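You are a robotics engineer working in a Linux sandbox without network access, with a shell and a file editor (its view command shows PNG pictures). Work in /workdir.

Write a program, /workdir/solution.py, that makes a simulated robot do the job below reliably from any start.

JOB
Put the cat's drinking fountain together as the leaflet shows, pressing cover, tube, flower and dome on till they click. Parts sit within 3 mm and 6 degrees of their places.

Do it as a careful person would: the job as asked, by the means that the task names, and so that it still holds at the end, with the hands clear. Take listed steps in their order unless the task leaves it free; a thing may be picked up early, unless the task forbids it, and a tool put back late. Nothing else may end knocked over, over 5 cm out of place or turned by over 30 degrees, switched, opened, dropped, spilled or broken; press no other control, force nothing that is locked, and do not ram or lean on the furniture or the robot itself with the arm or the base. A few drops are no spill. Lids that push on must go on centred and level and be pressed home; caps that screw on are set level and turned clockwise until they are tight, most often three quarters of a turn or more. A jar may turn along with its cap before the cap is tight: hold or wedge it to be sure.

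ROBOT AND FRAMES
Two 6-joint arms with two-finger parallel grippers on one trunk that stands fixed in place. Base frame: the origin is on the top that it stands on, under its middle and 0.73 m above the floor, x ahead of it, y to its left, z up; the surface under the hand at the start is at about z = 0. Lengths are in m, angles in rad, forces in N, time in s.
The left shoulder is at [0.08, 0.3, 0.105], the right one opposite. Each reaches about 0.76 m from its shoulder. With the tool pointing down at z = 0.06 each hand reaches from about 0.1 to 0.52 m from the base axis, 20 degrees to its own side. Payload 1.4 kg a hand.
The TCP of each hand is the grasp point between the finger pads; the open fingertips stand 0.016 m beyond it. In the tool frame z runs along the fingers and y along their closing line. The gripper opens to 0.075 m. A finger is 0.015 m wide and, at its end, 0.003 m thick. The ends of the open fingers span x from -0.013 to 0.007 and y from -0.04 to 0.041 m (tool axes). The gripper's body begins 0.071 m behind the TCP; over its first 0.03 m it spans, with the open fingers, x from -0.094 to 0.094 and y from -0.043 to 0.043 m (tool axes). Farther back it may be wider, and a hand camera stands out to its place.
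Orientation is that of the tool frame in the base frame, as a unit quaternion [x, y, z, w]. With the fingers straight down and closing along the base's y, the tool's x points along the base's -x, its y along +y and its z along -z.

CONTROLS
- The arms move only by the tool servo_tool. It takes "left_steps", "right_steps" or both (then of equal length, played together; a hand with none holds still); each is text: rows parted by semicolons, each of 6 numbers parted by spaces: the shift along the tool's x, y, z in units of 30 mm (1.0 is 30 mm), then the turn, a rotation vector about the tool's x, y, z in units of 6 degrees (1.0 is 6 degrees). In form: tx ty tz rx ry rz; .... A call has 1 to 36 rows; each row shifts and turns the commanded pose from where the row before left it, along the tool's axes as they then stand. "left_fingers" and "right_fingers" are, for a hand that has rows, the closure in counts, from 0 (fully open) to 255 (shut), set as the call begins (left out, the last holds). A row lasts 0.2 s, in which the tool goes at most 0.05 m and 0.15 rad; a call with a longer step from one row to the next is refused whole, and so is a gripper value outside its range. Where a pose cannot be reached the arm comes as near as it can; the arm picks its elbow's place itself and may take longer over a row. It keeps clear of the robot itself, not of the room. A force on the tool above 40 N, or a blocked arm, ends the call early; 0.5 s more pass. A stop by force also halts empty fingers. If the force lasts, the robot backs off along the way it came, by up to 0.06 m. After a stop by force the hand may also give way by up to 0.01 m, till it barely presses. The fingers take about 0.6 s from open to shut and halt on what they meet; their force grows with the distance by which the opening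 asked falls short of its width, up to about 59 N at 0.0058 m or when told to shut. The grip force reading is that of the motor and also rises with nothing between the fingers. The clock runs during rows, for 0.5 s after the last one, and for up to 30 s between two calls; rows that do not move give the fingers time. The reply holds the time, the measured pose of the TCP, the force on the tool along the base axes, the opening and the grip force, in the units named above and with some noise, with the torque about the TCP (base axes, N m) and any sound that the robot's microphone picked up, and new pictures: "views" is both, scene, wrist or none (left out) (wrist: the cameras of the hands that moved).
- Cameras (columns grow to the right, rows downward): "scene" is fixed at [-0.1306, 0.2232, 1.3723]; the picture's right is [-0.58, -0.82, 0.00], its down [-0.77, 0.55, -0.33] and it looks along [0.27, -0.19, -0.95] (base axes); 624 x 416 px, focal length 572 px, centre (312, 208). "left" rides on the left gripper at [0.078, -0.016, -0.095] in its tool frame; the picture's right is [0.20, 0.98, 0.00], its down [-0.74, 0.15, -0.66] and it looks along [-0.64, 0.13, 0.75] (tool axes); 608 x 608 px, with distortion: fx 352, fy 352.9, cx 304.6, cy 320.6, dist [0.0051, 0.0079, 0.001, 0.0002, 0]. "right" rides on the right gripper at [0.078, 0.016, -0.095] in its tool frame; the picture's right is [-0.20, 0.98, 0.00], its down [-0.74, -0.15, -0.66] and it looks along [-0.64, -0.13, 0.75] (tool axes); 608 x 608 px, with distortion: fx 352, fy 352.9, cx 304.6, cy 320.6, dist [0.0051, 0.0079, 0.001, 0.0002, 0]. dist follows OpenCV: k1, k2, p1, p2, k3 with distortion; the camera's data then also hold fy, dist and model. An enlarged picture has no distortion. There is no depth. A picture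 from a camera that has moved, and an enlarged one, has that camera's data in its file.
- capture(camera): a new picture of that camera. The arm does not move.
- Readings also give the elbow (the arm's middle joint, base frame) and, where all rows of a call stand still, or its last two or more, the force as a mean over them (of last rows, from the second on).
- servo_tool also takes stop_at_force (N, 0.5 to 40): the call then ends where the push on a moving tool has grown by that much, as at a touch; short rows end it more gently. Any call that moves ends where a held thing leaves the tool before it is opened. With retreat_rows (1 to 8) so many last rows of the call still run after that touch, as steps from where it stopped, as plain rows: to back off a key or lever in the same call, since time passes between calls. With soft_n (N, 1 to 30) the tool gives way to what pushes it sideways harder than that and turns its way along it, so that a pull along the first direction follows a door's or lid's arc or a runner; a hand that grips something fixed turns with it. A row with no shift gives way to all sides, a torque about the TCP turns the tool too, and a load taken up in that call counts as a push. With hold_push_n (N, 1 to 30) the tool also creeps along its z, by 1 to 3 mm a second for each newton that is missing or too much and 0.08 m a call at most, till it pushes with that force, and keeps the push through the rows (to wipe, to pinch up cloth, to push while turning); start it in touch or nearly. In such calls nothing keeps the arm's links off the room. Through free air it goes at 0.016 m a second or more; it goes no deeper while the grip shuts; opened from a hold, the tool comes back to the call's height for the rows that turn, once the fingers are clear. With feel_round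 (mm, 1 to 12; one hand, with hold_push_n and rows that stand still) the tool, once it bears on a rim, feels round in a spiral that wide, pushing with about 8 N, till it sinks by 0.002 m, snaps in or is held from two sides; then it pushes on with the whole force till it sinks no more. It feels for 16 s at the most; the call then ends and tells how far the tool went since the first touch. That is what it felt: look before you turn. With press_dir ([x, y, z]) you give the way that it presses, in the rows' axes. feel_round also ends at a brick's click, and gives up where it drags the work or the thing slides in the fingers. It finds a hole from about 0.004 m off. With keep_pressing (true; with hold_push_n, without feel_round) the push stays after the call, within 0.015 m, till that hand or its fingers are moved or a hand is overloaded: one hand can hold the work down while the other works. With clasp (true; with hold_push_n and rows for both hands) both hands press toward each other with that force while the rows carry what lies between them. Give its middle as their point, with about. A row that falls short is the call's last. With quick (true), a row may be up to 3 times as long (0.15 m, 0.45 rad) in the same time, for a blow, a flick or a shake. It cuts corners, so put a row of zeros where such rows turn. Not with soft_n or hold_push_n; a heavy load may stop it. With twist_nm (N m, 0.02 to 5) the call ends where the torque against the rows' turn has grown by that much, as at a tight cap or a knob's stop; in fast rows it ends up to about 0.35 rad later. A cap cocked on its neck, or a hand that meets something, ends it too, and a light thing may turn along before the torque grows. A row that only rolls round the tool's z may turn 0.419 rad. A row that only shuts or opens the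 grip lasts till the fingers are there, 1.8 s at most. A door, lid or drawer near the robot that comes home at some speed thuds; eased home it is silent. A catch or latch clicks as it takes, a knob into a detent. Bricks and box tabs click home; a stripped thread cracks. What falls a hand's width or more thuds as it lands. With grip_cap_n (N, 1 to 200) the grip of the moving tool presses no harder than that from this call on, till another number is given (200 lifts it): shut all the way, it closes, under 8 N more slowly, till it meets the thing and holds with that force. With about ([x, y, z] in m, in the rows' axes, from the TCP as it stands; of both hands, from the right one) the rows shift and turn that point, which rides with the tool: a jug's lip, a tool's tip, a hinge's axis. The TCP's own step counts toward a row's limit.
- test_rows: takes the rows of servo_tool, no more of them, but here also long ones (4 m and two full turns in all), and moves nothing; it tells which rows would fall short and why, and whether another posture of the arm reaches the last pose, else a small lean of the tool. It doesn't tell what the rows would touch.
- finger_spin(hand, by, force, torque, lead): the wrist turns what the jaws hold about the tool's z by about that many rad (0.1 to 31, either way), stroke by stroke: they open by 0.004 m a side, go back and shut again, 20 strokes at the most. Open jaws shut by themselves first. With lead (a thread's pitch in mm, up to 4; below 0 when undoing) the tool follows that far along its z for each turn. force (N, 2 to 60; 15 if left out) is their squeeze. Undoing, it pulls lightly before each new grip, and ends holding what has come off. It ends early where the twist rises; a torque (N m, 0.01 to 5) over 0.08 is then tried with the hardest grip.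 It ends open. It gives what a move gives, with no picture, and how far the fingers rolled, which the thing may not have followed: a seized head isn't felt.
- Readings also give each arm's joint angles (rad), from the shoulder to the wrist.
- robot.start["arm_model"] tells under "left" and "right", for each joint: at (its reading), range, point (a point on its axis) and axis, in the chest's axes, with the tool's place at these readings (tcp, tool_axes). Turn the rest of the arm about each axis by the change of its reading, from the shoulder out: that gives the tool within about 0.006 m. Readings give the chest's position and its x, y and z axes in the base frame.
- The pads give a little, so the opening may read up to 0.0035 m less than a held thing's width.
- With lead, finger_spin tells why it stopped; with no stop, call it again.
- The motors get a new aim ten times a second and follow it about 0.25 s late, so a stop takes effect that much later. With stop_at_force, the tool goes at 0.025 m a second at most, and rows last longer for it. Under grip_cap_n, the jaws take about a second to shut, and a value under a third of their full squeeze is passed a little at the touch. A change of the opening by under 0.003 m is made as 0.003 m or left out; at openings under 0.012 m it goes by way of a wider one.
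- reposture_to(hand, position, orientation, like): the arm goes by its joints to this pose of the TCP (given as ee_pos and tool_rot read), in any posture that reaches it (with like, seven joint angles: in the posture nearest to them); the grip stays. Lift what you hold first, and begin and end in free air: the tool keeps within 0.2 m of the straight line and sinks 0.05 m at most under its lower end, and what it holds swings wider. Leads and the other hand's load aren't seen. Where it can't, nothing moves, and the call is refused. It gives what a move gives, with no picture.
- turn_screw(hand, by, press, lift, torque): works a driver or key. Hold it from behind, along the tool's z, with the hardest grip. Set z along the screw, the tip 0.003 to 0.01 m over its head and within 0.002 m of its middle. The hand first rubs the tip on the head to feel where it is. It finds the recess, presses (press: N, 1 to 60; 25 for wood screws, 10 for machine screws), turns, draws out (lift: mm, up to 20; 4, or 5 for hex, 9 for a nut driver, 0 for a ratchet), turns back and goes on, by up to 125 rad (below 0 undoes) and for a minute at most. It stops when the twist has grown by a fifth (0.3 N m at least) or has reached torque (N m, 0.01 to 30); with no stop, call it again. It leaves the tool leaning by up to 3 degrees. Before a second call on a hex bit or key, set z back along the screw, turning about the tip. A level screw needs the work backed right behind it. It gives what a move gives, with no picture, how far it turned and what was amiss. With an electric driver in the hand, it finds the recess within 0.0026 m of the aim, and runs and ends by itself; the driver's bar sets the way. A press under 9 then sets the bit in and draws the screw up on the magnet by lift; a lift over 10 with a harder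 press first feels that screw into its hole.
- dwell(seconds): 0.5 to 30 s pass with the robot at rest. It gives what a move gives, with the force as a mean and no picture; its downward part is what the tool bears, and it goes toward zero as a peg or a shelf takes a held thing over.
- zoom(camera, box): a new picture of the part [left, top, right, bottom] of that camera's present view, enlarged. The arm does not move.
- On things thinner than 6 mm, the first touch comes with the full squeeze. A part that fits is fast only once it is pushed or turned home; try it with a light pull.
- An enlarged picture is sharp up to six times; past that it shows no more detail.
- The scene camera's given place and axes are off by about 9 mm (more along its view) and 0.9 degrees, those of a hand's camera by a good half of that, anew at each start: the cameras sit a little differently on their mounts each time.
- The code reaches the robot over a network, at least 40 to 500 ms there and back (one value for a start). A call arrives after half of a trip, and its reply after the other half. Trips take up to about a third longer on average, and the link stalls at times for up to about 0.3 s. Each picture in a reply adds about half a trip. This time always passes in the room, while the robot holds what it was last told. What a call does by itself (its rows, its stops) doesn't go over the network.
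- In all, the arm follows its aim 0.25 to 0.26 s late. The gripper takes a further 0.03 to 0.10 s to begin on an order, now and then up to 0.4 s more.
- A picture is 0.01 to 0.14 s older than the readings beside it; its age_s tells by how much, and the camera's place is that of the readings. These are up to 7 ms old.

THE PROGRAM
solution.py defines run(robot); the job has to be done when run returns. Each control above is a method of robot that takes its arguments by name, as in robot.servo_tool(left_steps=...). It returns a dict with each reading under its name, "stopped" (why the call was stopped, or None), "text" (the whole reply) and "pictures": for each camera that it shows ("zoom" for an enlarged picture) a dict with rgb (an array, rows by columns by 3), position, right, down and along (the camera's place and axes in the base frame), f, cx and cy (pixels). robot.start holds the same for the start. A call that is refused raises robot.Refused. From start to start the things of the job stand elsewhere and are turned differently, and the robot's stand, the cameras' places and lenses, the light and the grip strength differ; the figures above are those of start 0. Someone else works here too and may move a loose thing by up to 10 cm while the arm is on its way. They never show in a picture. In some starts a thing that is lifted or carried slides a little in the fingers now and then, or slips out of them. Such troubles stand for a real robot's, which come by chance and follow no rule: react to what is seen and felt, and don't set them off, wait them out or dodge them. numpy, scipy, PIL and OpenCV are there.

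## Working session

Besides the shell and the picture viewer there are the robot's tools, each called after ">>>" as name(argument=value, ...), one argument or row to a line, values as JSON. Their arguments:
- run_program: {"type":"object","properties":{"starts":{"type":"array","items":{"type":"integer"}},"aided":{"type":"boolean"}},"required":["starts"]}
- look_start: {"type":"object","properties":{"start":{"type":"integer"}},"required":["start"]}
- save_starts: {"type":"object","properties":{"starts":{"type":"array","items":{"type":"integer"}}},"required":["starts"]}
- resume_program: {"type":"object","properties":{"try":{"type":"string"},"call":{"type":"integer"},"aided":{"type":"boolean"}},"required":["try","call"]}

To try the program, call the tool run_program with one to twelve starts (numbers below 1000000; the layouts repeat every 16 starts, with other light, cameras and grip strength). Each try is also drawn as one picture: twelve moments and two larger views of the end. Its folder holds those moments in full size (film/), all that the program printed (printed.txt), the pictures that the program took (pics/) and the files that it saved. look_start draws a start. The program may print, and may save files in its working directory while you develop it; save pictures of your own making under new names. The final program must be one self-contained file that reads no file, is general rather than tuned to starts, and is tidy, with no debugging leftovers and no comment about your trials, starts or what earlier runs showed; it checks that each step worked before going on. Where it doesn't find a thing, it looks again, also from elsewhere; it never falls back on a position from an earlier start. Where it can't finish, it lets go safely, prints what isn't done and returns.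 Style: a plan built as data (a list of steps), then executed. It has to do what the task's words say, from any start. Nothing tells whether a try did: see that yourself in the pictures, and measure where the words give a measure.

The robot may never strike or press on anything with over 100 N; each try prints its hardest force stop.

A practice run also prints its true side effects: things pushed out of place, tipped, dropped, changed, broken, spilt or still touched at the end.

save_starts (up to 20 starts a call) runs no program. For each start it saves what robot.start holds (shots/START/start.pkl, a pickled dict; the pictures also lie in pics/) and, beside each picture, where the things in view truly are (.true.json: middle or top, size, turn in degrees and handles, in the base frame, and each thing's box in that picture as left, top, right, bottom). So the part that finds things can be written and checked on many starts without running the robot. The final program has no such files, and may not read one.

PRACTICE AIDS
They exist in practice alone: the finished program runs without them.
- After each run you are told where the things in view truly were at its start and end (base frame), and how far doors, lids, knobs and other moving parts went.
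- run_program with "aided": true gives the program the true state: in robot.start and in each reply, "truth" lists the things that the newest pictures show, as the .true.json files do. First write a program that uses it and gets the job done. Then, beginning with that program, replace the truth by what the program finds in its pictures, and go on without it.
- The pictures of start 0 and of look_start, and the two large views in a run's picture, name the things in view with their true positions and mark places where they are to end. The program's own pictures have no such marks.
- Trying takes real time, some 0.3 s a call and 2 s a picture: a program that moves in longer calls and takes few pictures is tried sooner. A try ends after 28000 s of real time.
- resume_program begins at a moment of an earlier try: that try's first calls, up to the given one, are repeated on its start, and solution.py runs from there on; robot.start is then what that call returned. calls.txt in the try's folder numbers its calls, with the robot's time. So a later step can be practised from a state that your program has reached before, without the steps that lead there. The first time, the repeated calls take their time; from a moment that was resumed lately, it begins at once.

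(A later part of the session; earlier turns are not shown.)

```bash
cd /workdir && cat src/55_scout.py src/45_room.py
```

```text
# ---------------------------------------------------------------- looking round

# Tool poses as (heading toward the other arm, radius, height, outward pitch, roll).
LOOKOUTS = [(-4, .36, .135, 4, 0), (40, .42, .18, 20, 0), (48, .31, .165, 6, 0), (60, .27, .16, 0, 80),
            (-10, .31, .18, 10, 110), (-20, .19, .16, 0, -45), (10, .23, .16, 0, -80),
            (40, .19, .16, 0, -80), (90, .23, .18, 10, -80), (60, .27, .18, 10, -80),
            (20, .42, .18, 20, -110)]
PARKED = (-5, .26, .16, 0, 0)


class Scout:
    """Moves the two arms through free air and looks at things."""

    def __init__(self, robot):
        self.room = Room()
        self.arms = left, right = Arm(robot, "left"), Arm(robot, "right")
        left.other, right.other = right, left
        self.detours = cycle([(0, 0, 0, 0, 0), (10, -.02, .01, 4, 12), (-8, .02, .01, 4, -12)])

    def travel(self, arm, goal, onward=(), make_way=True):
        """Takes the arm to a posture, round whatever is in the way, provided that it could go on
        from there to the onward tool poses. The other arm may make way."""
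        make_way = make_way and not arm.other.held and not self.parked(arm.other)
        onward = [arm.true.solve(tool, goal)[0][0] for tool in onward]
        try:
            route = Space(self.room, arm).route(goal, onward, 1 if make_way else 6)
        except NoWay:
            if not make_way:
                raise
            self.park(arm.other)
            route = Space(self.room, arm).route(goal, onward, 6)
        legs = [(*sweep(start, end, 0.028), end, end) for start, end in zip(route, route[1:])]
        arm.follow(np.vstack(legs)[:-1])

    def parked(self, arm):
        return np.abs(arm.posture - arm.posture_at(*PARKED)).max() < 0.1

    def park(self, arm):
        if not self.parked(arm):
            self.travel(arm, arm.posture_at(*PARKED), make_way=False)

    def tour(self):
        """Pictures of the whole table from the hands that are free, from other places each time."""
        views, lookouts = [], np.add(LOOKOUTS, next(self.detours))
        for arm in self.arms:
            for lookout in (*lookouts, PARKED) * (not arm.held):
                with suppress(NoWay):
                    self.travel(arm, arm.posture_at(*lookout))
                    views.append(arm.look())
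        return views

    def recalibrate(self, views, sightings):
        calibrate(self.arms, [sighting for sighting in sightings if len(sighting[2]) > 1])
        for view in views:
            view.arm.place_view(view)

    def survey(self):
        """Finds all things, and from their pictures the errors of the arms."""
        for arm in self.arms:
            arm.measure_mount()
        views = []
        for _ in range(3):
            views += self.tour()
            if self.understand(views):
                return
        raise Mishap("the basin or the board is nowhere to be seen")

    def understand(self, views):
        """Makes out the things in the pictures; tells whether basin and board are among them."""
        room, basin, best = self.room, self.room.basin, (None, 0, [])
        basin.pose = None
        top = TopView(views, BOARD_TOP + basin.shape.height)
        for _, (guess,) in top.candidates("basin", top.covered(room.clouds(), True), 3):
            basin.pose = shifted(guess, Z * BOARD_TOP)
            sighting = room.sightings(basin, views, doubt_of([14 * MM, 14 * MM, 8 * MM], 2.5 * DEG))
            best = max(best, sighting, key=lambda option: len(option[2]))
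            if len(best[2]) > 5:
                break
        self.recalibrate(views, [best])
        if not (room.find(basin, TopView(views, BOARD_TOP + basin.shape.height), views)
                and room.find(room.board, TopView(views, BOARD_TOP), views)):
            return False
        top = TopView(views, 0.025)
        for thing in room.things.values():
            if thing.shape.radius > 0.05 and thing is not basin:
                room.find(thing, top, views)
        level = [thing for thing in (room.board, *room.standing()) if angle(thing.pose[:3, 2], Z) < 2 * DEG]
        self.recalibrate(views, [room.sightings(thing, views, doubt_of(4 * MM, 0.8 * DEG, spin_doubt(thing.shape) / 8))
                                 for thing in level])
        for thing in room.board, *room.standing():
            thing.pose = room.examine(thing, thing.pose, views, 3 * MM, 0.5 * DEG).pose
        for thing, height in (room.board, 0), (basin, BOARD_TOP):
            thing.pose = levelled(thing.pose, height)
        room.find_studs(views)
        top = TopView(views, 0.025)
        for thing in room.things.values():
            if thing.pose is None:
                room.find(thing, top, views)
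        return True

    def vantage(self, arm, targets, elevation=55, apart=(), distance=0.19):
        """Takes the arm's camera where it has a good view of the targets (shape, pose): from
        about that elevation, and across the lines of sight from the eyes in apart."""
        middle = np.mean([carry(pose, Z * shape.height / 2) for shape, pose in targets], 0)
        cameras = arm.true.pose(arm.lookouts) @ arm.mount
        outward = cameras[:, :3, 3] - middle
        lines = unit(outward)
        merits = -(((np.linalg.norm(outward, axis=1) - distance) / 0.08) ** 2
                   + (np.arccos(-np.sum(lines * cameras[:, :3, 2], 1)) / (24 * DEG)) ** 4
                   + ((np.arcsin(lines[:, 2]) / DEG - elevation) / 16) ** 2
                   + sum(2.5 * (lines @ unit(eye - middle)) ** 2 for eye in apart)
                   + 1.5 * span(arm.posture, arm.lookouts))
        merits -= 4 * arm.bad_luck(arm.lookouts)
        space, options = Space(self.room, arm), []
        solids = [(shape, pose) for shape, pose in (*self.room.solids(), *targets)
                  if np.linalg.norm(pose[:3, 3] - middle) < 0.15]
        for k in np.argsort(-merits)[:500]:
            if space.for_posture(arm.lookouts[k]).min() > 0.02:
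                tool = arm.true.pose(arm.lookouts[k])
                seen = min(arm.camera(tool).share_seen(*target, solids) for target in targets)
                room = space.other_tree.query(carry(tool, hand_skin(75)[::20]))[0].min()
                options.append((merits[k] + 6 * seen + 4 * min(room / 0.06, 1), k))
            if len(options) == 40:
                break
        for _, k in sorted(options, reverse=True)[:4]:
            try:
                return self.travel(arm, arm.lookouts[k])
            except NoWay:
                continue
        raise NoWay(f"the {arm.name} camera finds no place to look from")

    def nearest_arm(self, place):
        free = [arm for arm in self.arms if not arm.held]
        return min(free, key=lambda arm: np.linalg.norm(arm.told.points[0] - place))

    def inspect(self, thing):
        """Measures a loose thing from close by, from two sides; tells whether it was there."""
        room, shape, arm, views = self.room, thing.shape, self.nearest_arm(thing.middle), []
        for _ in range(2):
            self.vantage(arm, [(shape, thing.pose)], 50, [view.eye for view in views], 0.17 + shape.radius)
            views.append(arm.look(surround(shape, thing.pose, 12 * MM)))
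        guesses = [thing.pose, levelled(thing.pose)][:1 + (4 * DEG < angle(thing.pose[:3, 2], Z) < 40 * DEG)]
        fits = [room.examine(thing, guess, views, 3 * MM, min(6 * DEG, 2 * MM / shape.radius))
                for guess in guesses]
        fit = max(filter(None, fits), key=lambda fit: fit.support, default=None)
        if fit is None or fit.support < 0.5:
            NOTE("doubtful", thing, fit, [])
            guesses = [shifted(pose, thing.middle * [1, 1, 0]) for pose in footprints(thing.kind)[1]]
            other = room.best_way(thing, guesses, views)
            if other and (fit is None or other.support > fit.support + 0.04):
                fit, thing.top_known = other, False
        NOTE("inspect", thing, fit, views[-1:])
        if fit is None or fit.support < 0.42:
            thing.pose, thing.top_known = None, False
            return False
        thing.pose = fit.pose
        return True

    def follow_fountain(self, guide):
        """Measures anew where the fountain stands: by the guide or, if that is not about where
        it was, by the largest part in sight."""
        room, shift = self.room, np.zeros(3)
        built = {thing: thing.pose for thing in room.standing() if thing.fitted or thing is room.basin}
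        try:
            if not self.inspect(guide):
                guide.pose, guide = built[guide], room["plate"] if room["plate"] in built else room.basin
                self.seek(guide)
            found = (guide.pose - built[guide])[:3, 3] * [1, 1, 0]
            NOTE("fountain", found)
            shift = found * (np.linalg.norm(found) > 2 * MM + 0.06 * guide.shape.radius)
        finally:
            for thing, pose in built.items():
                thing.pose = shifted(pose, shift)

    def look_about(self, place):
        """Pictures of the surroundings of a place, from three sides."""
        arm, views = self.nearest_arm(place), []
        for _ in range(3):
            with suppress(NoWay):
                self.vantage(arm, [(SHAPES["plate"], frame(place * [1, 1, 0]))], 70,
                             [view.eye for view in views[::2]], 0.3)
                views += [arm.look(), arm.look(surround(SHAPES["plate"], frame(place * [1, 1, 0]), 0.035))]
        return views

    def seek(self, thing):
        """Makes sure of where a loose thing is, looking farther and farther afield if need be."""
        if thing.pose is not None:
            thing.last_seen = thing.middle
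            if self.inspect(thing):
                return
        for near in [True] * (thing.last_seen is not None) + [False]:
            views = self.look_about(thing.last_seen) if near else self.tour()
            for fit in self.room.suspects(thing, TopView(views, 0.02), views)[:3]:
                thing.pose = fit.pose
                NOTE("suspect", thing, fit, [])
                if self.inspect(thing):
                    return
        raise Mishap(f"the {thing.kind} is nowhere to be seen")


def NOTE(*a):
    pass


# ---------------------------------------------------------------- what stands where

@dataclass(eq=False)
class Thing:
    kind: str
    pose: np.ndarray = None         # None while it is not known, or the thing is in a hand
    fitted: bool = False            # whether it has been built into the fountain
    last_seen: np.ndarray = None    # where to start looking for it once it is lost
    top_known: bool = False         # for a thing whose ends look alike

    def __post_init__(self):
        self.shape = SHAPES[self.kind]

    @property
    def middle(self):
        return carry(self.pose, Z * self.shape.height / 2)

    def right_way_up(self, grip):
        """The same grip; if either end may be the thing's top, it is the one nearer the hand."""
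        flips = self.shape.flips[:1 if self.top_known else 2]
        return min((grip @ flip for flip in flips), key=lambda option: option[2, 2])

    def lose(self):
        self.last_seen, self.pose = self.middle, None
        self.fitted = self.top_known = False


BOARD_STUDS = {"holder": (-108 * MM, 60 * MM, BOARD_TOP), "peg": (-108 * MM, -60 * MM, BOARD_TOP)}
TRUNK = [post(47, (0, 0, 0), (0, 0, 46)), box((-39, 39), (-39, 39), (0, 96)),
         post(20, (0, 0, 90), (-140, 0, 400))]
ARM_FOOT = [box((20, 104), (190, 395), (0, 12)), box((15, 100), (260, 340), (0, 120))]


@lru_cache(None)
def robot_clouds():
    trunk, foot = (np.vstack([block.skin(5 * MM) for block in blocks]) for blocks in (TRUNK, ARM_FOOT))
    return [trunk, foot, foot * [1, -1, 1]]


class Room:
    """All that is known of the things round the robot."""

    def __init__(self):
        self.things = {}
        for kind in *LOOKS, *BOARD_STUDS:
            for name in ("first filter", "second filter") if kind == "filter" else (kind,):
                self.things[name] = Thing(kind)
        self.board, self.basin = self.things.pop("board"), self.things["basin"]

    def __getitem__(self, name):
        return self.things[name]

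    def standing(self, *without):
        return [thing for thing in self.things.values()
                if thing.pose is not None and thing not in without]

    def solids(self, *without):
        return [(thing.shape, thing.pose) for thing in self.standing(*without)]

    def clouds(self, *without):
        """Points all over each body that stands in the room."""
        return robot_clouds() + [carry(pose, shape.skin) for shape, pose in self.solids(*without)]

    def fence(self):
        """Points along the board's edge, and others that keep the hands from the unknown past
        its ends and its far side."""
        if self.board.pose is None:
            return np.zeros((0, 3))
        ends = np.mgrid[0:0.25:0.01, -0.43:0.44:0.86, 0:0.16:0.01].reshape(3, -1).T
        back = np.mgrid[0.24:0.25:0.1, -0.43:0.43:0.01, 0:0.3:0.01].reshape(3, -1).T
        edge = along(self.board.shape.lines[1], 2)[:, :3] * MM
        return carry(self.board.pose, np.vstack([ends, back, edge]))

    def floor(self, points):
        """The height of the table or the board under each point."""
        if self.board.pose is None:
            return np.full(len(points), BOARD_TOP)
        local = np.abs(carry(inverse(self.board.pose), points)[:, :2])
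        return BOARD_TOP * np.all(local < self.board.shape.corners.max(0)[:2], 1)

    def resting(self, shape, pose):
        """The poses in which a thing may rest there: level, or tipped over the board's edge."""
        skin = carry(pose, shape.skin[::7])
        high = self.floor(skin) > 0
        steps = [np.zeros(3)]
        if 0.1 < high.mean() < 0.97:
            axis = unit(np.cross(Z, skin[~high].mean(0) - skin[high].mean(0)))
            steps += [axis * share * min(30 * DEG, BOARD_TOP / shape.radius) for share in (0.5, 0.9)]
        poses, middle = [], frame(skin.mean(0))
        for step in steps:
            tipped = nudged(middle, np.r_[0, 0, 0, step]) @ inverse(middle) @ pose
            points = carry(tipped, shape.skin[::7])
            poses.append(shifted(tipped, Z * np.max(self.floor(points) - points[:, 2])))
        return poses

    def examine(self, thing, guess, views, shift=6 * MM, tilt=4 * DEG, most=3):
        """Fits a thing near a guessed pose in up to three views; None if none shows the place."""
        shape, others = thing.shape, self.solids(thing)
        chosen = best_views(views, shape, guess, most, others)
        if not chosen:
            return None
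        pivot = Z * shape.height * (0.8 if guess[2, 2] > 0.5 else 0.5)
        doubt = doubt_of([shift, shift, 3 * MM], tilt, spin_doubt(shape), guess[:3, :3], pivot)
        spins = np.arange(0, 60, 15) if shape.fold == 6 and most > 1 else [0]
        fits = [max((locate(chosen[:1], shape, guess @ frame(rotation=turn(spin * DEG * Z)), doubt, others)
                     for spin in spins), key=lambda fit: fit.support)]
        if thing.kind == "dish":
            guess = fix_spin(chosen[0], shape, fits[0].pose, others)
            fits = [refine(chosen[:1], shape, guess, guess, doubt, others)]
        for view in chosen[1:]:
            last = fits[-1]
            slack = doubt_of(2.2 * MM, 0.5 * DEG, spin_doubt(shape) / 16, last.pose[:3, :3])
            fits.append(locate([view], shape, last.pose, last.doubt + slack, others, keep=2))
        weights, supports = [3, 2, 1][:len(fits)], [fit.support for fit in fits]
        support = min(np.average(supports, weights=weights), 0.2 + min(supports[:2]))
        return Fit(fits[-1].pose, support, np.average([fit.count for fit in fits], weights=weights),
                   fits[-1].doubt)

    def best_way(self, thing, guesses, views):
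        """Of the guessed ways for a thing to lie at one place, the one that explains most edges."""
        if thing is self.board:
            return self.examine(thing, guesses[0], views, tilt=0.3 * DEG)
        shape, usual = thing.shape, LOOKS[thing.kind].leans[0] * DEG
        tilt = min(5 * DEG, 1.5 * MM / shape.radius)

        def merit(pose, fit):
            if fit is None or abs((fit.pose - pose)[2] @ [0, 0, shape.height / 2, 1]) > 7 * MM:
                return -np.inf
            odds = 1 if abs(angle(fit.pose[:3, 2], Z) - usual) < 40 * DEG else 0.7
            return (fit.support - 0.25) * fit.count * odds

        poses = [pose for guess in guesses for pose in self.resting(shape, guess)]
        if len(poses) > 9:
            poses.sort(key=lambda pose: -merit(pose, self.examine(thing, pose, views, tilt=tilt, most=1)))
            del poses[4:]
        tried = [(pose, self.examine(thing, pose, views, tilt=tilt)) for pose in poses]
        best = max(tried, key=lambda pair: merit(*pair))
        return best[1] if merit(*best) > -np.inf else None

    def suspects(self, thing, top, views):
        """Fits at the places of the map where a thing may be, the likeliest first."""
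        thing.pose, found = None, []
        taken = top.covered(self.clouds(), thing.shape.radius > 0.05)
        for score, guesses in top.candidates(thing.kind, taken, 7):
            fit = self.best_way(thing, guesses, views) or Fit(self.resting(thing.shape, guesses[0])[0], 0.2, 0, None)
            fit.support *= min(1, 0.4 + 4 * fit.count / len(thing.shape.fixed_edges))
            near = thing.last_seen is not None and np.linalg.norm((fit.pose[:3, 3] - thing.last_seen)[:2]) < 0.125
            found.append((fit.support + 0.06 * min(score, 3) + 0.12 * near, fit))
            if fit.support > 0.64:
                break
        return [fit for _, fit in sorted(found, key=lambda pair: -pair[0])]

    def find(self, thing, top, views):
        """Looks for a thing on the map; tells whether it was found."""
        for fit in self.suspects(thing, top, views)[:1]:
            thing.pose = fit.pose if fit.support > 0.38 else None
        return thing.pose is not None

    def find_studs(self, views):
        """Finds what is fixed to the board."""
        for kind, place in BOARD_STUDS.items():
            stud = self[kind]
            stud.pose = self.board.pose @ frame(place)
            pairs = self.sightings(stud, views, doubt_of([3 * MM, 3 * MM, 0.3 * MM], 0.3 * DEG))[2]
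            stud.pose = frame(np.median([stud.pose[:3, 3], *(fit.pose[:3, 3] for _, fit in pairs)], 0))

    def sightings(self, thing, views, doubt):
        """A level thing's shape, its height, and its fit in each view that shows enough of it."""
        shape, others, pairs = thing.shape, self.solids(thing), []
        points = carry(thing.pose, shape.fixed_edges[::8, :3] * MM)
        for view in views:
            if np.mean(~view.hidden(points, others)) > (0.12 if thing is self.board else 0.6):
                fit = locate([view], shape, thing.pose, doubt, others, keep=2)
                pairs += [(view, fit)] * (fit.support > 0.5)
        return shape, 0 if thing is self.board else self.floor(thing.pose[None, :3, 3])[0], pairs
```

```bash
cd /workdir && cat src/30_arm.py
```

```text
# ---------------------------------------------------------------- the arms

class Mishap(Exception):
    """Something did not go as it should; the step may be tried again."""


class NoWay(Mishap):
    """A move was not begun, as the arm cannot get there."""


class Linkage:
    """The geometry of one arm; works on many postures at once."""

    def __init__(self, rest, limits, points, axes, tool):
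        self.rest, self.limits, self.points, self.axes, self.tool = rest, limits, points, axes, tool
        self.crosses = np.cross(np.eye(3), axes[:, None])

    def bent(self, errors):
        """The same arm with offsets on its six joints, a lean of its base (two angles) and a
        shift of the tool in the posture of rest."""
        lean = frame(rotation=turn([*errors[6:8], 0]))
        lean[:3, 3] = self.tool[:3, 3] - carry(lean, self.pose(self.rest + errors[:6])[:3, 3])
        lean[:3, 3] += errors[8:11]
        return Linkage(self.rest - errors[:6], self.limits, carry(lean, self.points),
                       self.axes @ lean[:3, :3].T, lean @ self.tool)

    def chain(self, postures):
        """The tool's poses, and a point and the direction of each joint's axis."""
        turned = (postures - self.rest)[..., None, None]
        moves = np.zeros((*postures.shape, 4, 4)) + np.eye(4)
        moves[..., :3, :3] += (np.sin(turned) * self.crosses
                               + (1 - np.cos(turned)) * (self.crosses @ self.crosses))
        moves[..., :3, 3] = self.points - (moves[..., :3, :3] @ self.points[..., None])[..., 0]
        for joint in range(1, 6):
            moves[..., joint, :, :] = moves[..., joint - 1, :, :] @ moves[..., joint, :, :]
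        points = (moves[..., :3, :3] @ self.points[..., None])[..., 0] + moves[..., :3, 3]
        axes = (moves[..., :3, :3] @ self.axes[..., None])[..., 0]
        return moves[..., 5, :, :] @ self.tool, points, axes

    def pose(self, postures):
        if len(postures) > 4000:
            return np.vstack([self.pose(batch) for batch in np.array_split(postures, 100)])
        return self.chain(postures)[0]

    def solve(self, goals, seeds=None):
        """Postures for the given tool poses, and for each whether it is in reach."""
        goals = np.reshape(goals, (-1, 4, 4))
        postures = self.guess(goals) if seeds is None else np.zeros((len(goals), 6)) + seeds
        low, high = self.limits[:, 0] + JOINT_MARGIN, self.limits[:, 1] - JOINT_MARGIN
        weights = np.array([1, 1, 1, 0.2, 0.2, 0.2])
        todo = np.arange(len(goals))
        for _ in range(25):
            tools, points, axes = self.chain(postures[todo])
            turns = turn_vector(goals[todo, :3, :3] @ tools[:, :3, :3].transpose(0, 2, 1))
            errors = np.c_[goals[todo, :3, 3] - tools[:, :3, 3], turns] * weights
            slopes = np.dstack([np.cross(axes, tools[:, None, :3, 3] - points), axes]) * weights
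            steps = np.linalg.solve(slopes @ slopes.transpose(0, 2, 1) + 2e-5 * np.eye(6),
                                    slopes @ errors[..., None])[..., 0]
            postures[todo] += steps / np.maximum(1, np.abs(steps).max(1, keepdims=True) / 0.5)
            todo = todo[np.linalg.norm(errors, axis=1) > 5e-5]
            if not len(todo):
                break
        reached = np.all((postures > low) & (postures < high), 1)
        reached[todo] = False
        return postures, reached

    def guess(self, goals):
        """Postures that face the goals, with the wrist rolled about right."""
        wrist = carry(inverse(self.tool), self.points[4] + self.axes[4]
                      * ((self.points[5] - self.points[4]) @ self.axes[4]))
        outward = (goals[:, :3, :3] @ wrist + goals[:, :3, 3] - self.points[0]) * [1, 1, 0]
        left = np.cross(Z, outward)
        roll = np.arctan2(-np.sum(goals[:, :3, 0] * left, 1), np.sum(goals[:, :3, 1] * left, 1))
        postures = np.tile(self.rest, (len(goals), 1))
        postures[:, 0] = np.arctan2(outward[:, 1], outward[:, 0]) * np.sign(self.axes[0, 2])
        postures[:, 5] = roll * np.sign(self.axes[5, 2])
        return postures


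JOINT_MARGIN = 0.03
FRICTION = np.array([5, 10, 7, 6, 6, 7]) * 1e-3     # how far each joint trails its command
STIFFNESS = np.array([80, 80, 80, 10, 10, 10])      # N m per rad
SHOULDER = np.eye(6)[1]
SHAKE = 0.016 * (-0.75) ** np.arange(7)             # a dying wiggle that frees the joints
FULL_GAP = 0.075
ARM_RADIUS = 0.045
JOINT_SWEEP = np.array([0.4, 0.4, 0.35, 0.25, 0.2, 0.1])    # about how far a joint swings the hand
PAD = np.array([1, 0, 12]) * MM         # the point between the fingertips that takes hold

# One finger, in tool axes, with y counted outward from its gripping face.
FINGER_TIP = [(7, 0, 16), (-5, 0, 16), (7, 3, 14), (-5, 3, 14),
              (7, 0, -13), (7, 8, -13), (-30, 0, -13), (-30, 6, -13)]
FINGER_ROOT = [(7, 0, -13), (7, 8, -13), (-30, 0, -13), (-30, 6, -13),
               (7, 0, -71), (7, 28, -60), (-90, 0, -66), (-90, 10, -66), (-90, 10, -71)]
FINGER_OUTLINE = [[(7.05, 3.12, 13.1), (7.02, 7.39, -10.8)], [(7.27, 8.48, -14.8), (7.26, 22, -47)],
                  [(5, 0, 15), (-4, 0, 14.9)], [(-8.19, -0.48, 10.15), (-51.54, 2.36, -37.4)]]
PALM = box((-94, 8), (-48, 48), (-105, -69))
WRIST = box((-82, -6), (-38, 38), (-215, -105))
CAMERA = box((8, 100), (-40, 40), (-125, -71))


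def span(start, end):
    """About how far the hand travels between postures."""
    return np.linalg.norm((end - start) * JOINT_SWEEP, axis=-1)


def sweep(start, end, spacing=0.012):
    """Postures along the straight way between two, the last one included."""
    return np.linspace(start, end, int(span(start, end) / spacing) + 2)[1:]


def both_fingers(points, gap):
    return [(np.array(points) + [0, gap / 2 / MM, 0]) * [1, side, 1] for side in (-1, 1)]


@lru_cache(None)
def hand_blocks(gap_mm):
    fingers = [Block(corners) for piece in (FINGER_TIP, FINGER_ROOT)
               for corners in both_fingers(piece, gap_mm * MM)]
    return [*fingers, PALM, WRIST, CAMERA]


@lru_cache(None)
def hand_skin(gap_mm):
    return np.vstack([block.skin((3 if k < 2 else 8) * MM)
                      for k, block in enumerate(hand_blocks(gap_mm))])


class Arm:
    """One arm with its gripper and camera. Poses are true ones, as far as they are known."""

    def __init__(self, robot, name):
        self.robot, self.name = robot, name
        model = robot.start["arm_model"][name]
        self.joints = np.linalg.norm(model["axis"], axis=1) > 0.5
        rest, limits, points, axes = (np.array(model[key])[self.joints]
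                                      for key in ("at", "range", "point", "axis"))
        chest = np.array(robot.start["chest position"])
        tool = frame(model["tcp"] + chest, upright(np.transpose(model["tool_axes"])))
        self.told = self.true = Linkage(rest, limits, points + chest, unit(axes), tool)
        self.side = np.sign(points[0, 1])
        self.mount_error = self.finger_mount = np.eye(4)
        self.held = self.hold = self.grip = None    # the thing in the fingers, how, and at what pose
        self.read(robot.start)
        self.lens = robot.start["pictures"][name]
        self.mount = inverse(self.reading) @ camera_pose(self.lens)
        self.other = None
        self.clicked = False                # whether a click has been heard in this arm's moves
        self.failures = []                  # postures from which something went wrong
        self.aim = self.reading             # where the present command would bring the reading

    def read(self, reply):
        value = lambda key: np.array(reply[f"{self.name}_{key}"])
        self.reading = frame(value("ee_pos"), Rotation.from_quat(value("tool_rot")).as_matrix())
        self.posture = value("joint angles")[self.joints]
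        self.gap = float(value("finger_gap"))
        self.force = value("contact_force")

    def corrected(self, posture, reading, linkage=None):
        return (linkage or self.true).pose(posture) @ inverse(self.told.pose(posture)) @ reading

    @property
    def tool(self):
        return self.corrected(self.posture, self.reading)

    @property
    def blocks(self):
        return hand_blocks(round(self.gap / MM))

    def bad_luck(self, postures):
        """For each posture, about how many things have gone wrong from there."""
        return sum(1.5 * np.exp(-np.sum((postures - failure) ** 2, 1) / 0.1) for failure in self.failures)

    def posture_at(self, heading, radius, height, pitch, roll):
        """The posture that holds the tool so, seen from the arm's base; angles in degrees,
        counted toward the other arm."""
        facing = turn(-self.side * heading * DEG * Z)
        rotation = facing @ turn(-pitch * DEG * Y) @ turn(-self.side * roll * DEG * Z) @ turn(np.pi * Y)
        position = self.told.points[0] * [1, 1, 0] + facing @ [radius, 0, height]
        postures, reached = self.told.solve(frame(position, rotation))
        if not reached[0]:
            raise NoWay(f"the {self.name} arm cannot take that posture")
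        return postures[0]

    def rows(self, postures, pace):
        """The rows that lead from the present aim through the postures, and the pose after each."""
        rows, poses, here = [], [], self.aim
        for pose in self.told.pose(np.array(postures)):
            step = between(here, pose)
            count = int(max(np.linalg.norm(step[:3]), np.linalg.norm(step[3:]) / 3.5) / pace) + 1
            for _ in range(count):
                rows.append((step.reshape(2, 3) / count @ here[:3, :3] / [[0.03], [6 * DEG]]).ravel())
                here = nudged(here, step / count)
                poses.append(here)
        return rows, poses

    def steps(self, rows):
        text = "; ".join(" ".join(f"{value:.4f}" for value in row) for row in rows)
        return {f"{self.name}_steps": text}

    def send(self, rows, **options):
        try:
            reply = self.robot.servo_tool(**self.steps(rows), **options)
        except self.robot.Refused as refusal:
            raise Mishap(f"a move of the {self.name} arm was refused ({refusal})") from None
        self.clicked |= "snap" in str(reply.get("heard"))
        for arm in self, self.other:
            arm.read(reply)
        for arm in self, self.other:
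            if arm.held and arm.gap < min(arm.hold.width / 2, arm.hold.width - 3) * MM:
                raise arm.slipped()
        return reply

    def slipped(self):
        """Notes that the held thing is gone; gives the mishap to be raised."""
        self.aim, thing = self.reading, self.let_go()
        thing.lose()
        return Mishap(f"the {thing.kind} has slipped out of the fingers")

    def take_hold(self, thing, hold, grip):
        """Notes that a thing is now in the fingers."""
        self.held, self.hold, self.grip, thing.pose = thing, hold, thing.right_way_up(grip), None
        if not hold.squeeze:
            thing.shape = Oval(SHAPES[thing.kind], (self.gap / MM + 0.4) / hold.width)
            self.grip = grip @ frame(rotation=swing(Y, grip[1, :3]))

    def let_go(self):
        """Notes that the held thing now stands by itself."""
        thing, self.held = self.held, None
        thing.pose, thing.shape = self.tool @ self.grip, SHAPES[thing.kind]
        return thing

    def obstacle(self, postures):
        """Asks the robot which is the first of the postures that it could not get to, if any."""
        try:
            text = self.robot.test_rows(**self.steps(self.rows(postures, np.inf)[0]))["text"]
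        except self.robot.Refused:
            return 0
        row = re.search(r"row (\d+)", text)
        NOTE("test", self.name, len(postures), text[:200]) if row else None
        return int(row[1]) - 1 if row else None

    def follow(self, postures):
        """Moves through the postures."""
        rows, poses = self.rows(postures, 0.04)
        for first in range(0, len(rows), 36):
            reply = self.send(rows[first:first + 36])
            if "left the tool" in str(reply["stopped"]):
                return self.go_on(postures)
            self.aim = poses[first:first + 36][-1]
            short = np.linalg.norm(between(self.aim, self.reading)[:3]) > 0.025
            if short or reply["stopped"] or "out of reach" in reply["text"]:
                NOTE("cut", re.findall(".*out of reach.*", reply["text"]))
                self.aim = self.reading
            if short or reply["stopped"]:
                raise Mishap(f"the {self.name} arm's move ended early ({reply['stopped']})")

    def go_on(self, postures):
        """Takes up a move that was broken off for a lost load, unless the load is really lost."""
        self.aim = self.reading
        for arm in self, self.other:
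            if arm.held:
                arm.measure_grip()
        done = np.argmin(span(self.posture, np.array(postures)))
        if done + 1 < len(postures):
            self.follow(postures[done + 1:])

    def line(self, goal):
        """Postures along the straight line to a tool pose."""
        start, step = self.tool, between(self.tool, goal)
        count = int(max(np.linalg.norm(step[:3]) / 0.012, np.linalg.norm(step[3:]) / 0.08)) + 1
        poses = [nudged(start, step * (k + 1) / count) for k in range(count)]
        postures, reached = self.true.solve(poses, self.posture)
        if not reached[-1]:
            raise NoWay(f"the {self.name} arm cannot reach where it should go")
        return postures

    def glide(self, goal):
        """A short straight move, with the command leading each joint by its friction."""
        postures = self.line(goal)
        lead = FRICTION * np.tanh((postures - self.posture) / 0.004)
        self.follow([*(postures + lead), postures[-1] + lead[-1]])

    def miss(self, goal, spot):
        """How far a spot that rides with the tool is from where a goal would put it: in height,
        and otherwise once the shoulder has swung it to the right height."""
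        _, points, axes = self.true.chain(self.posture)
        miss = between(self.tool @ spot, goal @ spot)
        swung = np.r_[np.cross(axes[1], (self.tool @ spot)[:3, 3] - points[1]), axes[1]]
        return miss - swung * miss[2] / swung[2] * [1, 1, 0, 1, 1, 1]

    def settle(self, goal, within=1.0 * MM, spot=np.eye(4)):
        """Brings the tool to rest at a pose in free air nearby; what counts is a spot of it."""
        for _ in range(9):
            postures = self.line(goal)
            self.follow([*postures, *(postures[-1] + SHAKE[:, None]), postures[-1]])
            miss = np.linalg.norm(self.miss(goal, spot) * [1, 1, 0.15, 0.025, 0.025, 0.02])
            self.aim = blend(self.aim, self.reading, np.clip(miss / (3 * MM), 0.35, 0.8))
            if miss < within:
                return

    def reach(self, goal, within=1.0 * MM):
        """Glides to a pose close to things, and makes up for what it is left short."""
        self.glide(goal)
        for _ in range(3):
            miss = between(self.tool, goal)
            if np.linalg.norm(miss[:3]) < within:
                return
            self.nudge(miss * 0.8)

    def nudge(self, step):
        """Moves the command by a step, without regard to where the tool is."""
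        self.urge(self.told.solve(nudged(self.aim, step), self.posture)[0][0])

    @property
    def command(self):
        return self.told.solve(self.aim, self.posture)[0][0]

    def urge(self, posture):
        """Gently moves the command to a posture, whether or not the arm is free to follow."""
        rows, poses = self.rows([*sweep(self.command, posture, 0.005)[-30:], posture], 0.01)
        self.aim = poses[-1]
        reply = self.send(rows)
        if "left the tool" in str(reply["stopped"]):
            self.go_on([posture])
        elif reply["stopped"] or "out of reach" in reply["text"]:
            NOTE("cut", re.findall(".*out of reach.*", reply["text"]))
            self.aim = self.reading
            raise Mishap(f"the {self.name} arm's push ended early ({reply['stopped']})")

    def levers(self, point):
        """How far a point that rides with the tool sinks for each joint's turn."""
        _, points, axes = self.true.chain(self.posture)
        return np.cross(axes, point - points) @ -Z

    def bear(self, tool, point, force):
        """Holds the tool at a pose while it presses straight down, through a point."""
        if np.linalg.norm(between(self.aim, self.reading)[:3]) > 0.07:
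            self.send(np.zeros((2, 6)))
            NOTE("still", self.force.tolist())
            if self.force[2] < 11:      # the robot has given up a command so far from the tool
                self.aim = self.reading
        self.urge(self.true.solve(tool, self.posture)[0][0] + force * self.levers(point) / STIFFNESS)

    def tip_down(self, depth):
        """The turn of the shoulder alone that sinks the tool by that much."""
        return SHOULDER * depth / (self.levers(self.tool[:3, 3]) @ SHOULDER)

    def rise(self, height):
        """Lifts the tool straight up; the shoulder makes up for what that leaves it short."""
        goal = shifted(self.tool, Z * height)
        try:
            self.glide(goal)
        except NoWay:
            self.aim = self.reading
        for _ in range(4):
            short = (goal - self.tool)[2, 3]
            if short < 3 * MM:
                return
            self.urge(self.command - self.tip_down(short))
        raise Mishap(f"the {self.name} hand does not come up")

    def set_fingers(self, gap, squeeze=200):
        fingers = {f"{self.name}_fingers": int(np.clip(255 * (1 - gap / FULL_GAP), 0, 255))}
        for _ in range(3):
            if not self.send(np.zeros((4 if gap else 7, 6)), grip_cap_n=squeeze, **fingers)["stopped"]:
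                return
            self.aim = self.reading

    def close_on(self, hold):
        """Closes the fingers on a thing; on a soft one only so far that it is just dented."""
        if hold.squeeze:
            return self.set_fingers(0, hold.squeeze)
        wanted = asked = hold.opening(-1.9)
        for _ in range(5):
            self.set_fingers(asked + 5 * MM)
            self.set_fingers(asked)
            NOTE("soft", asked, self.gap)
            if abs(self.gap - wanted) < 0.6 * MM:
                return
            asked += 0.7 * (wanted - self.gap)

    def camera(self, tool):
        """The hand's camera, if the tool stood at this pose."""
        camera = Camera(self.lens)
        camera.pose = tool @ self.mount_error @ self.mount
        camera.blockers = [(block, tool) for block in self.blocks[:5]] + self.other.bodies()
        return camera

    def bodies(self):
        """The hand and what it holds, as they stand."""
        tool = self.tool
        load = [(self.held.shape, tool @ self.grip)] if self.held else []
        return [(block, tool) for block in self.blocks] + load

    def bones(self, postures):
        """Points along the middle of the upper arm and the forearm."""
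        joints = self.true.chain(postures)[1]
        shares = np.linspace(0, 1, 9)[:, None]
        return np.concatenate([joints[..., k, None, :] * (1 - shares) + joints[..., k + 1, None, :] * shares
                               for k in (1, 2)] + [joints[..., 4:5, :]], -2)

    def cloud(self):
        """Points all over the arm and what it holds."""
        ball = unit(np.random.default_rng(0).standard_normal((60, 3))) * ARM_RADIUS
        load = [carry(self.grip, self.held.shape.skin)] if self.held else []
        return np.vstack([carry(self.tool, np.vstack([hand_skin(round(self.gap / MM)), *load])),
                          (self.bones(self.posture)[:, None] + ball).reshape(-1, 3)])

    @cached_property
    def lookouts(self):
        """A large stock of postures in which the camera looks down at the table."""
        low, high = self.told.limits.T + [[0.08], [-0.08]]
        low, high = np.maximum(low, [-2.2, -1.1, 0.3, 0, 1, -2]), np.minimum(high, [2.2, 1.6, 2.6, 2, 2.1, 2])
        postures = np.random.default_rng(0).uniform(low, high, (150000, 6))
        tools = self.told.pose(postures)
        radius = np.linalg.norm(tools[:, :2, 3] - self.told.points[0, :2], axis=1)
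        useful = ((tools[:, 2, 3] > 0.07) & (tools[:, 2, 3] < 0.3) & (tools[:, 2, 2] < -0.55)
                  & (radius > 0.17) & (radius < 0.48) & (tools[:, 0, 3] > 0.02)
                  & (tools[:, 0, 3] < 0.44) & (np.abs(tools[:, 1, 3]) < 0.38))
        return postures[useful]

    def look(self, points=None):
        """A picture: the whole view, or enlarged to show the given points of the room."""
        if points is None:
            return self.view_of(self.robot.capture(camera=self.name)["pictures"][self.name])
        camera = self.camera(self.tool)
        pixels, size = camera.project(points), camera.size
        low, high = np.clip(pixels.min(0), 0, size), np.clip(pixels.max(0), 0, size)
        side = int(np.clip((high - low).max() + 16, size.min() / 5, size.min()))
        corner = np.clip((low + high - side) / 2, 0, size - side).astype(int)
        reply = self.robot.zoom(camera=self.name, box=[*corner.tolist(), *(corner + side).tolist()])
        return self.view_of(reply["pictures"]["zoom"])

    def view_of(self, picture):
        view = View(picture)
        view.arm, view.posture, view.reading, view.blocks = self, self.posture, self.reading, self.blocks
        view.mount = inverse(self.reading) @ camera_pose(picture)
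        view.strangers = self.other.bodies()
        self.place_view(view)
        return view

    def place_view(self, view):
        tool = self.corrected(view.posture, view.reading)
        view.pose = tool @ self.mount_error @ view.mount
        view.blockers = [(block, tool) for block in view.blocks[:5]] + view.strangers

    def measure_grip(self):
        """Looks at what the hand holds, to see how it sits in the fingers."""
        shape, tool, fits = self.held.shape, self.tool, []
        view = self.look(surround(shape, tool @ self.grip, 8 * MM))
        lever = tool[:3, :3] @ (PAD - self.grip[:3, 3])
        for slack in 1, 2.5, 4:
            doubt = doubt_along(tool[:3, :3], np.array([2 * slack, 0.5, 2 * slack]) * MM,
                                np.array([1.5, 5 * slack, 1.5]) * DEG, lever)
            fits.append(locate([view], shape, tool @ self.grip, doubt))
            if fits[-1].support > 0.48:
                break
        fit = max(fits, key=lambda fit: fit.support)
        grip = inverse(tool) @ fit.pose
        NOTE("grip", self.held, fit, [view], between(self.grip, grip))
        slide = np.linalg.norm(carry(grip @ inverse(self.grip), PAD) - PAD)
        if not self.hold.squeeze and (fit.support < 0.3 or slide > 0.013):
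            raise self.slipped()
        if fit.support > 0.4:
            self.grip = grip

    def measure_mount(self):
        """Finds how the camera sits on the hand from where its own open fingers show."""
        outline = Shape(marks=[line for piece in FINGER_OUTLINE for line in both_fingers(piece, self.gap)],
                        fold=1)
        views = [self.look(), self.look(carry(self.tool, outline.corners))]
        for view in views:
            view.blockers = []
        doubt = doubt_of(4 * MM, 0.4 * DEG, 0.4 * DEG)
        fit = locate(views, outline, self.tool, doubt)
        self.mount_error = self.finger_mount = inverse(fit.pose) @ self.tool @ self.mount_error
        return fit.support


def upright(matrix):
    return Rotation.from_matrix(matrix).as_matrix()


def camera_pose(picture):
    return frame(picture["position"], upright(np.c_[picture["right"], picture["down"], picture["along"]]))
```

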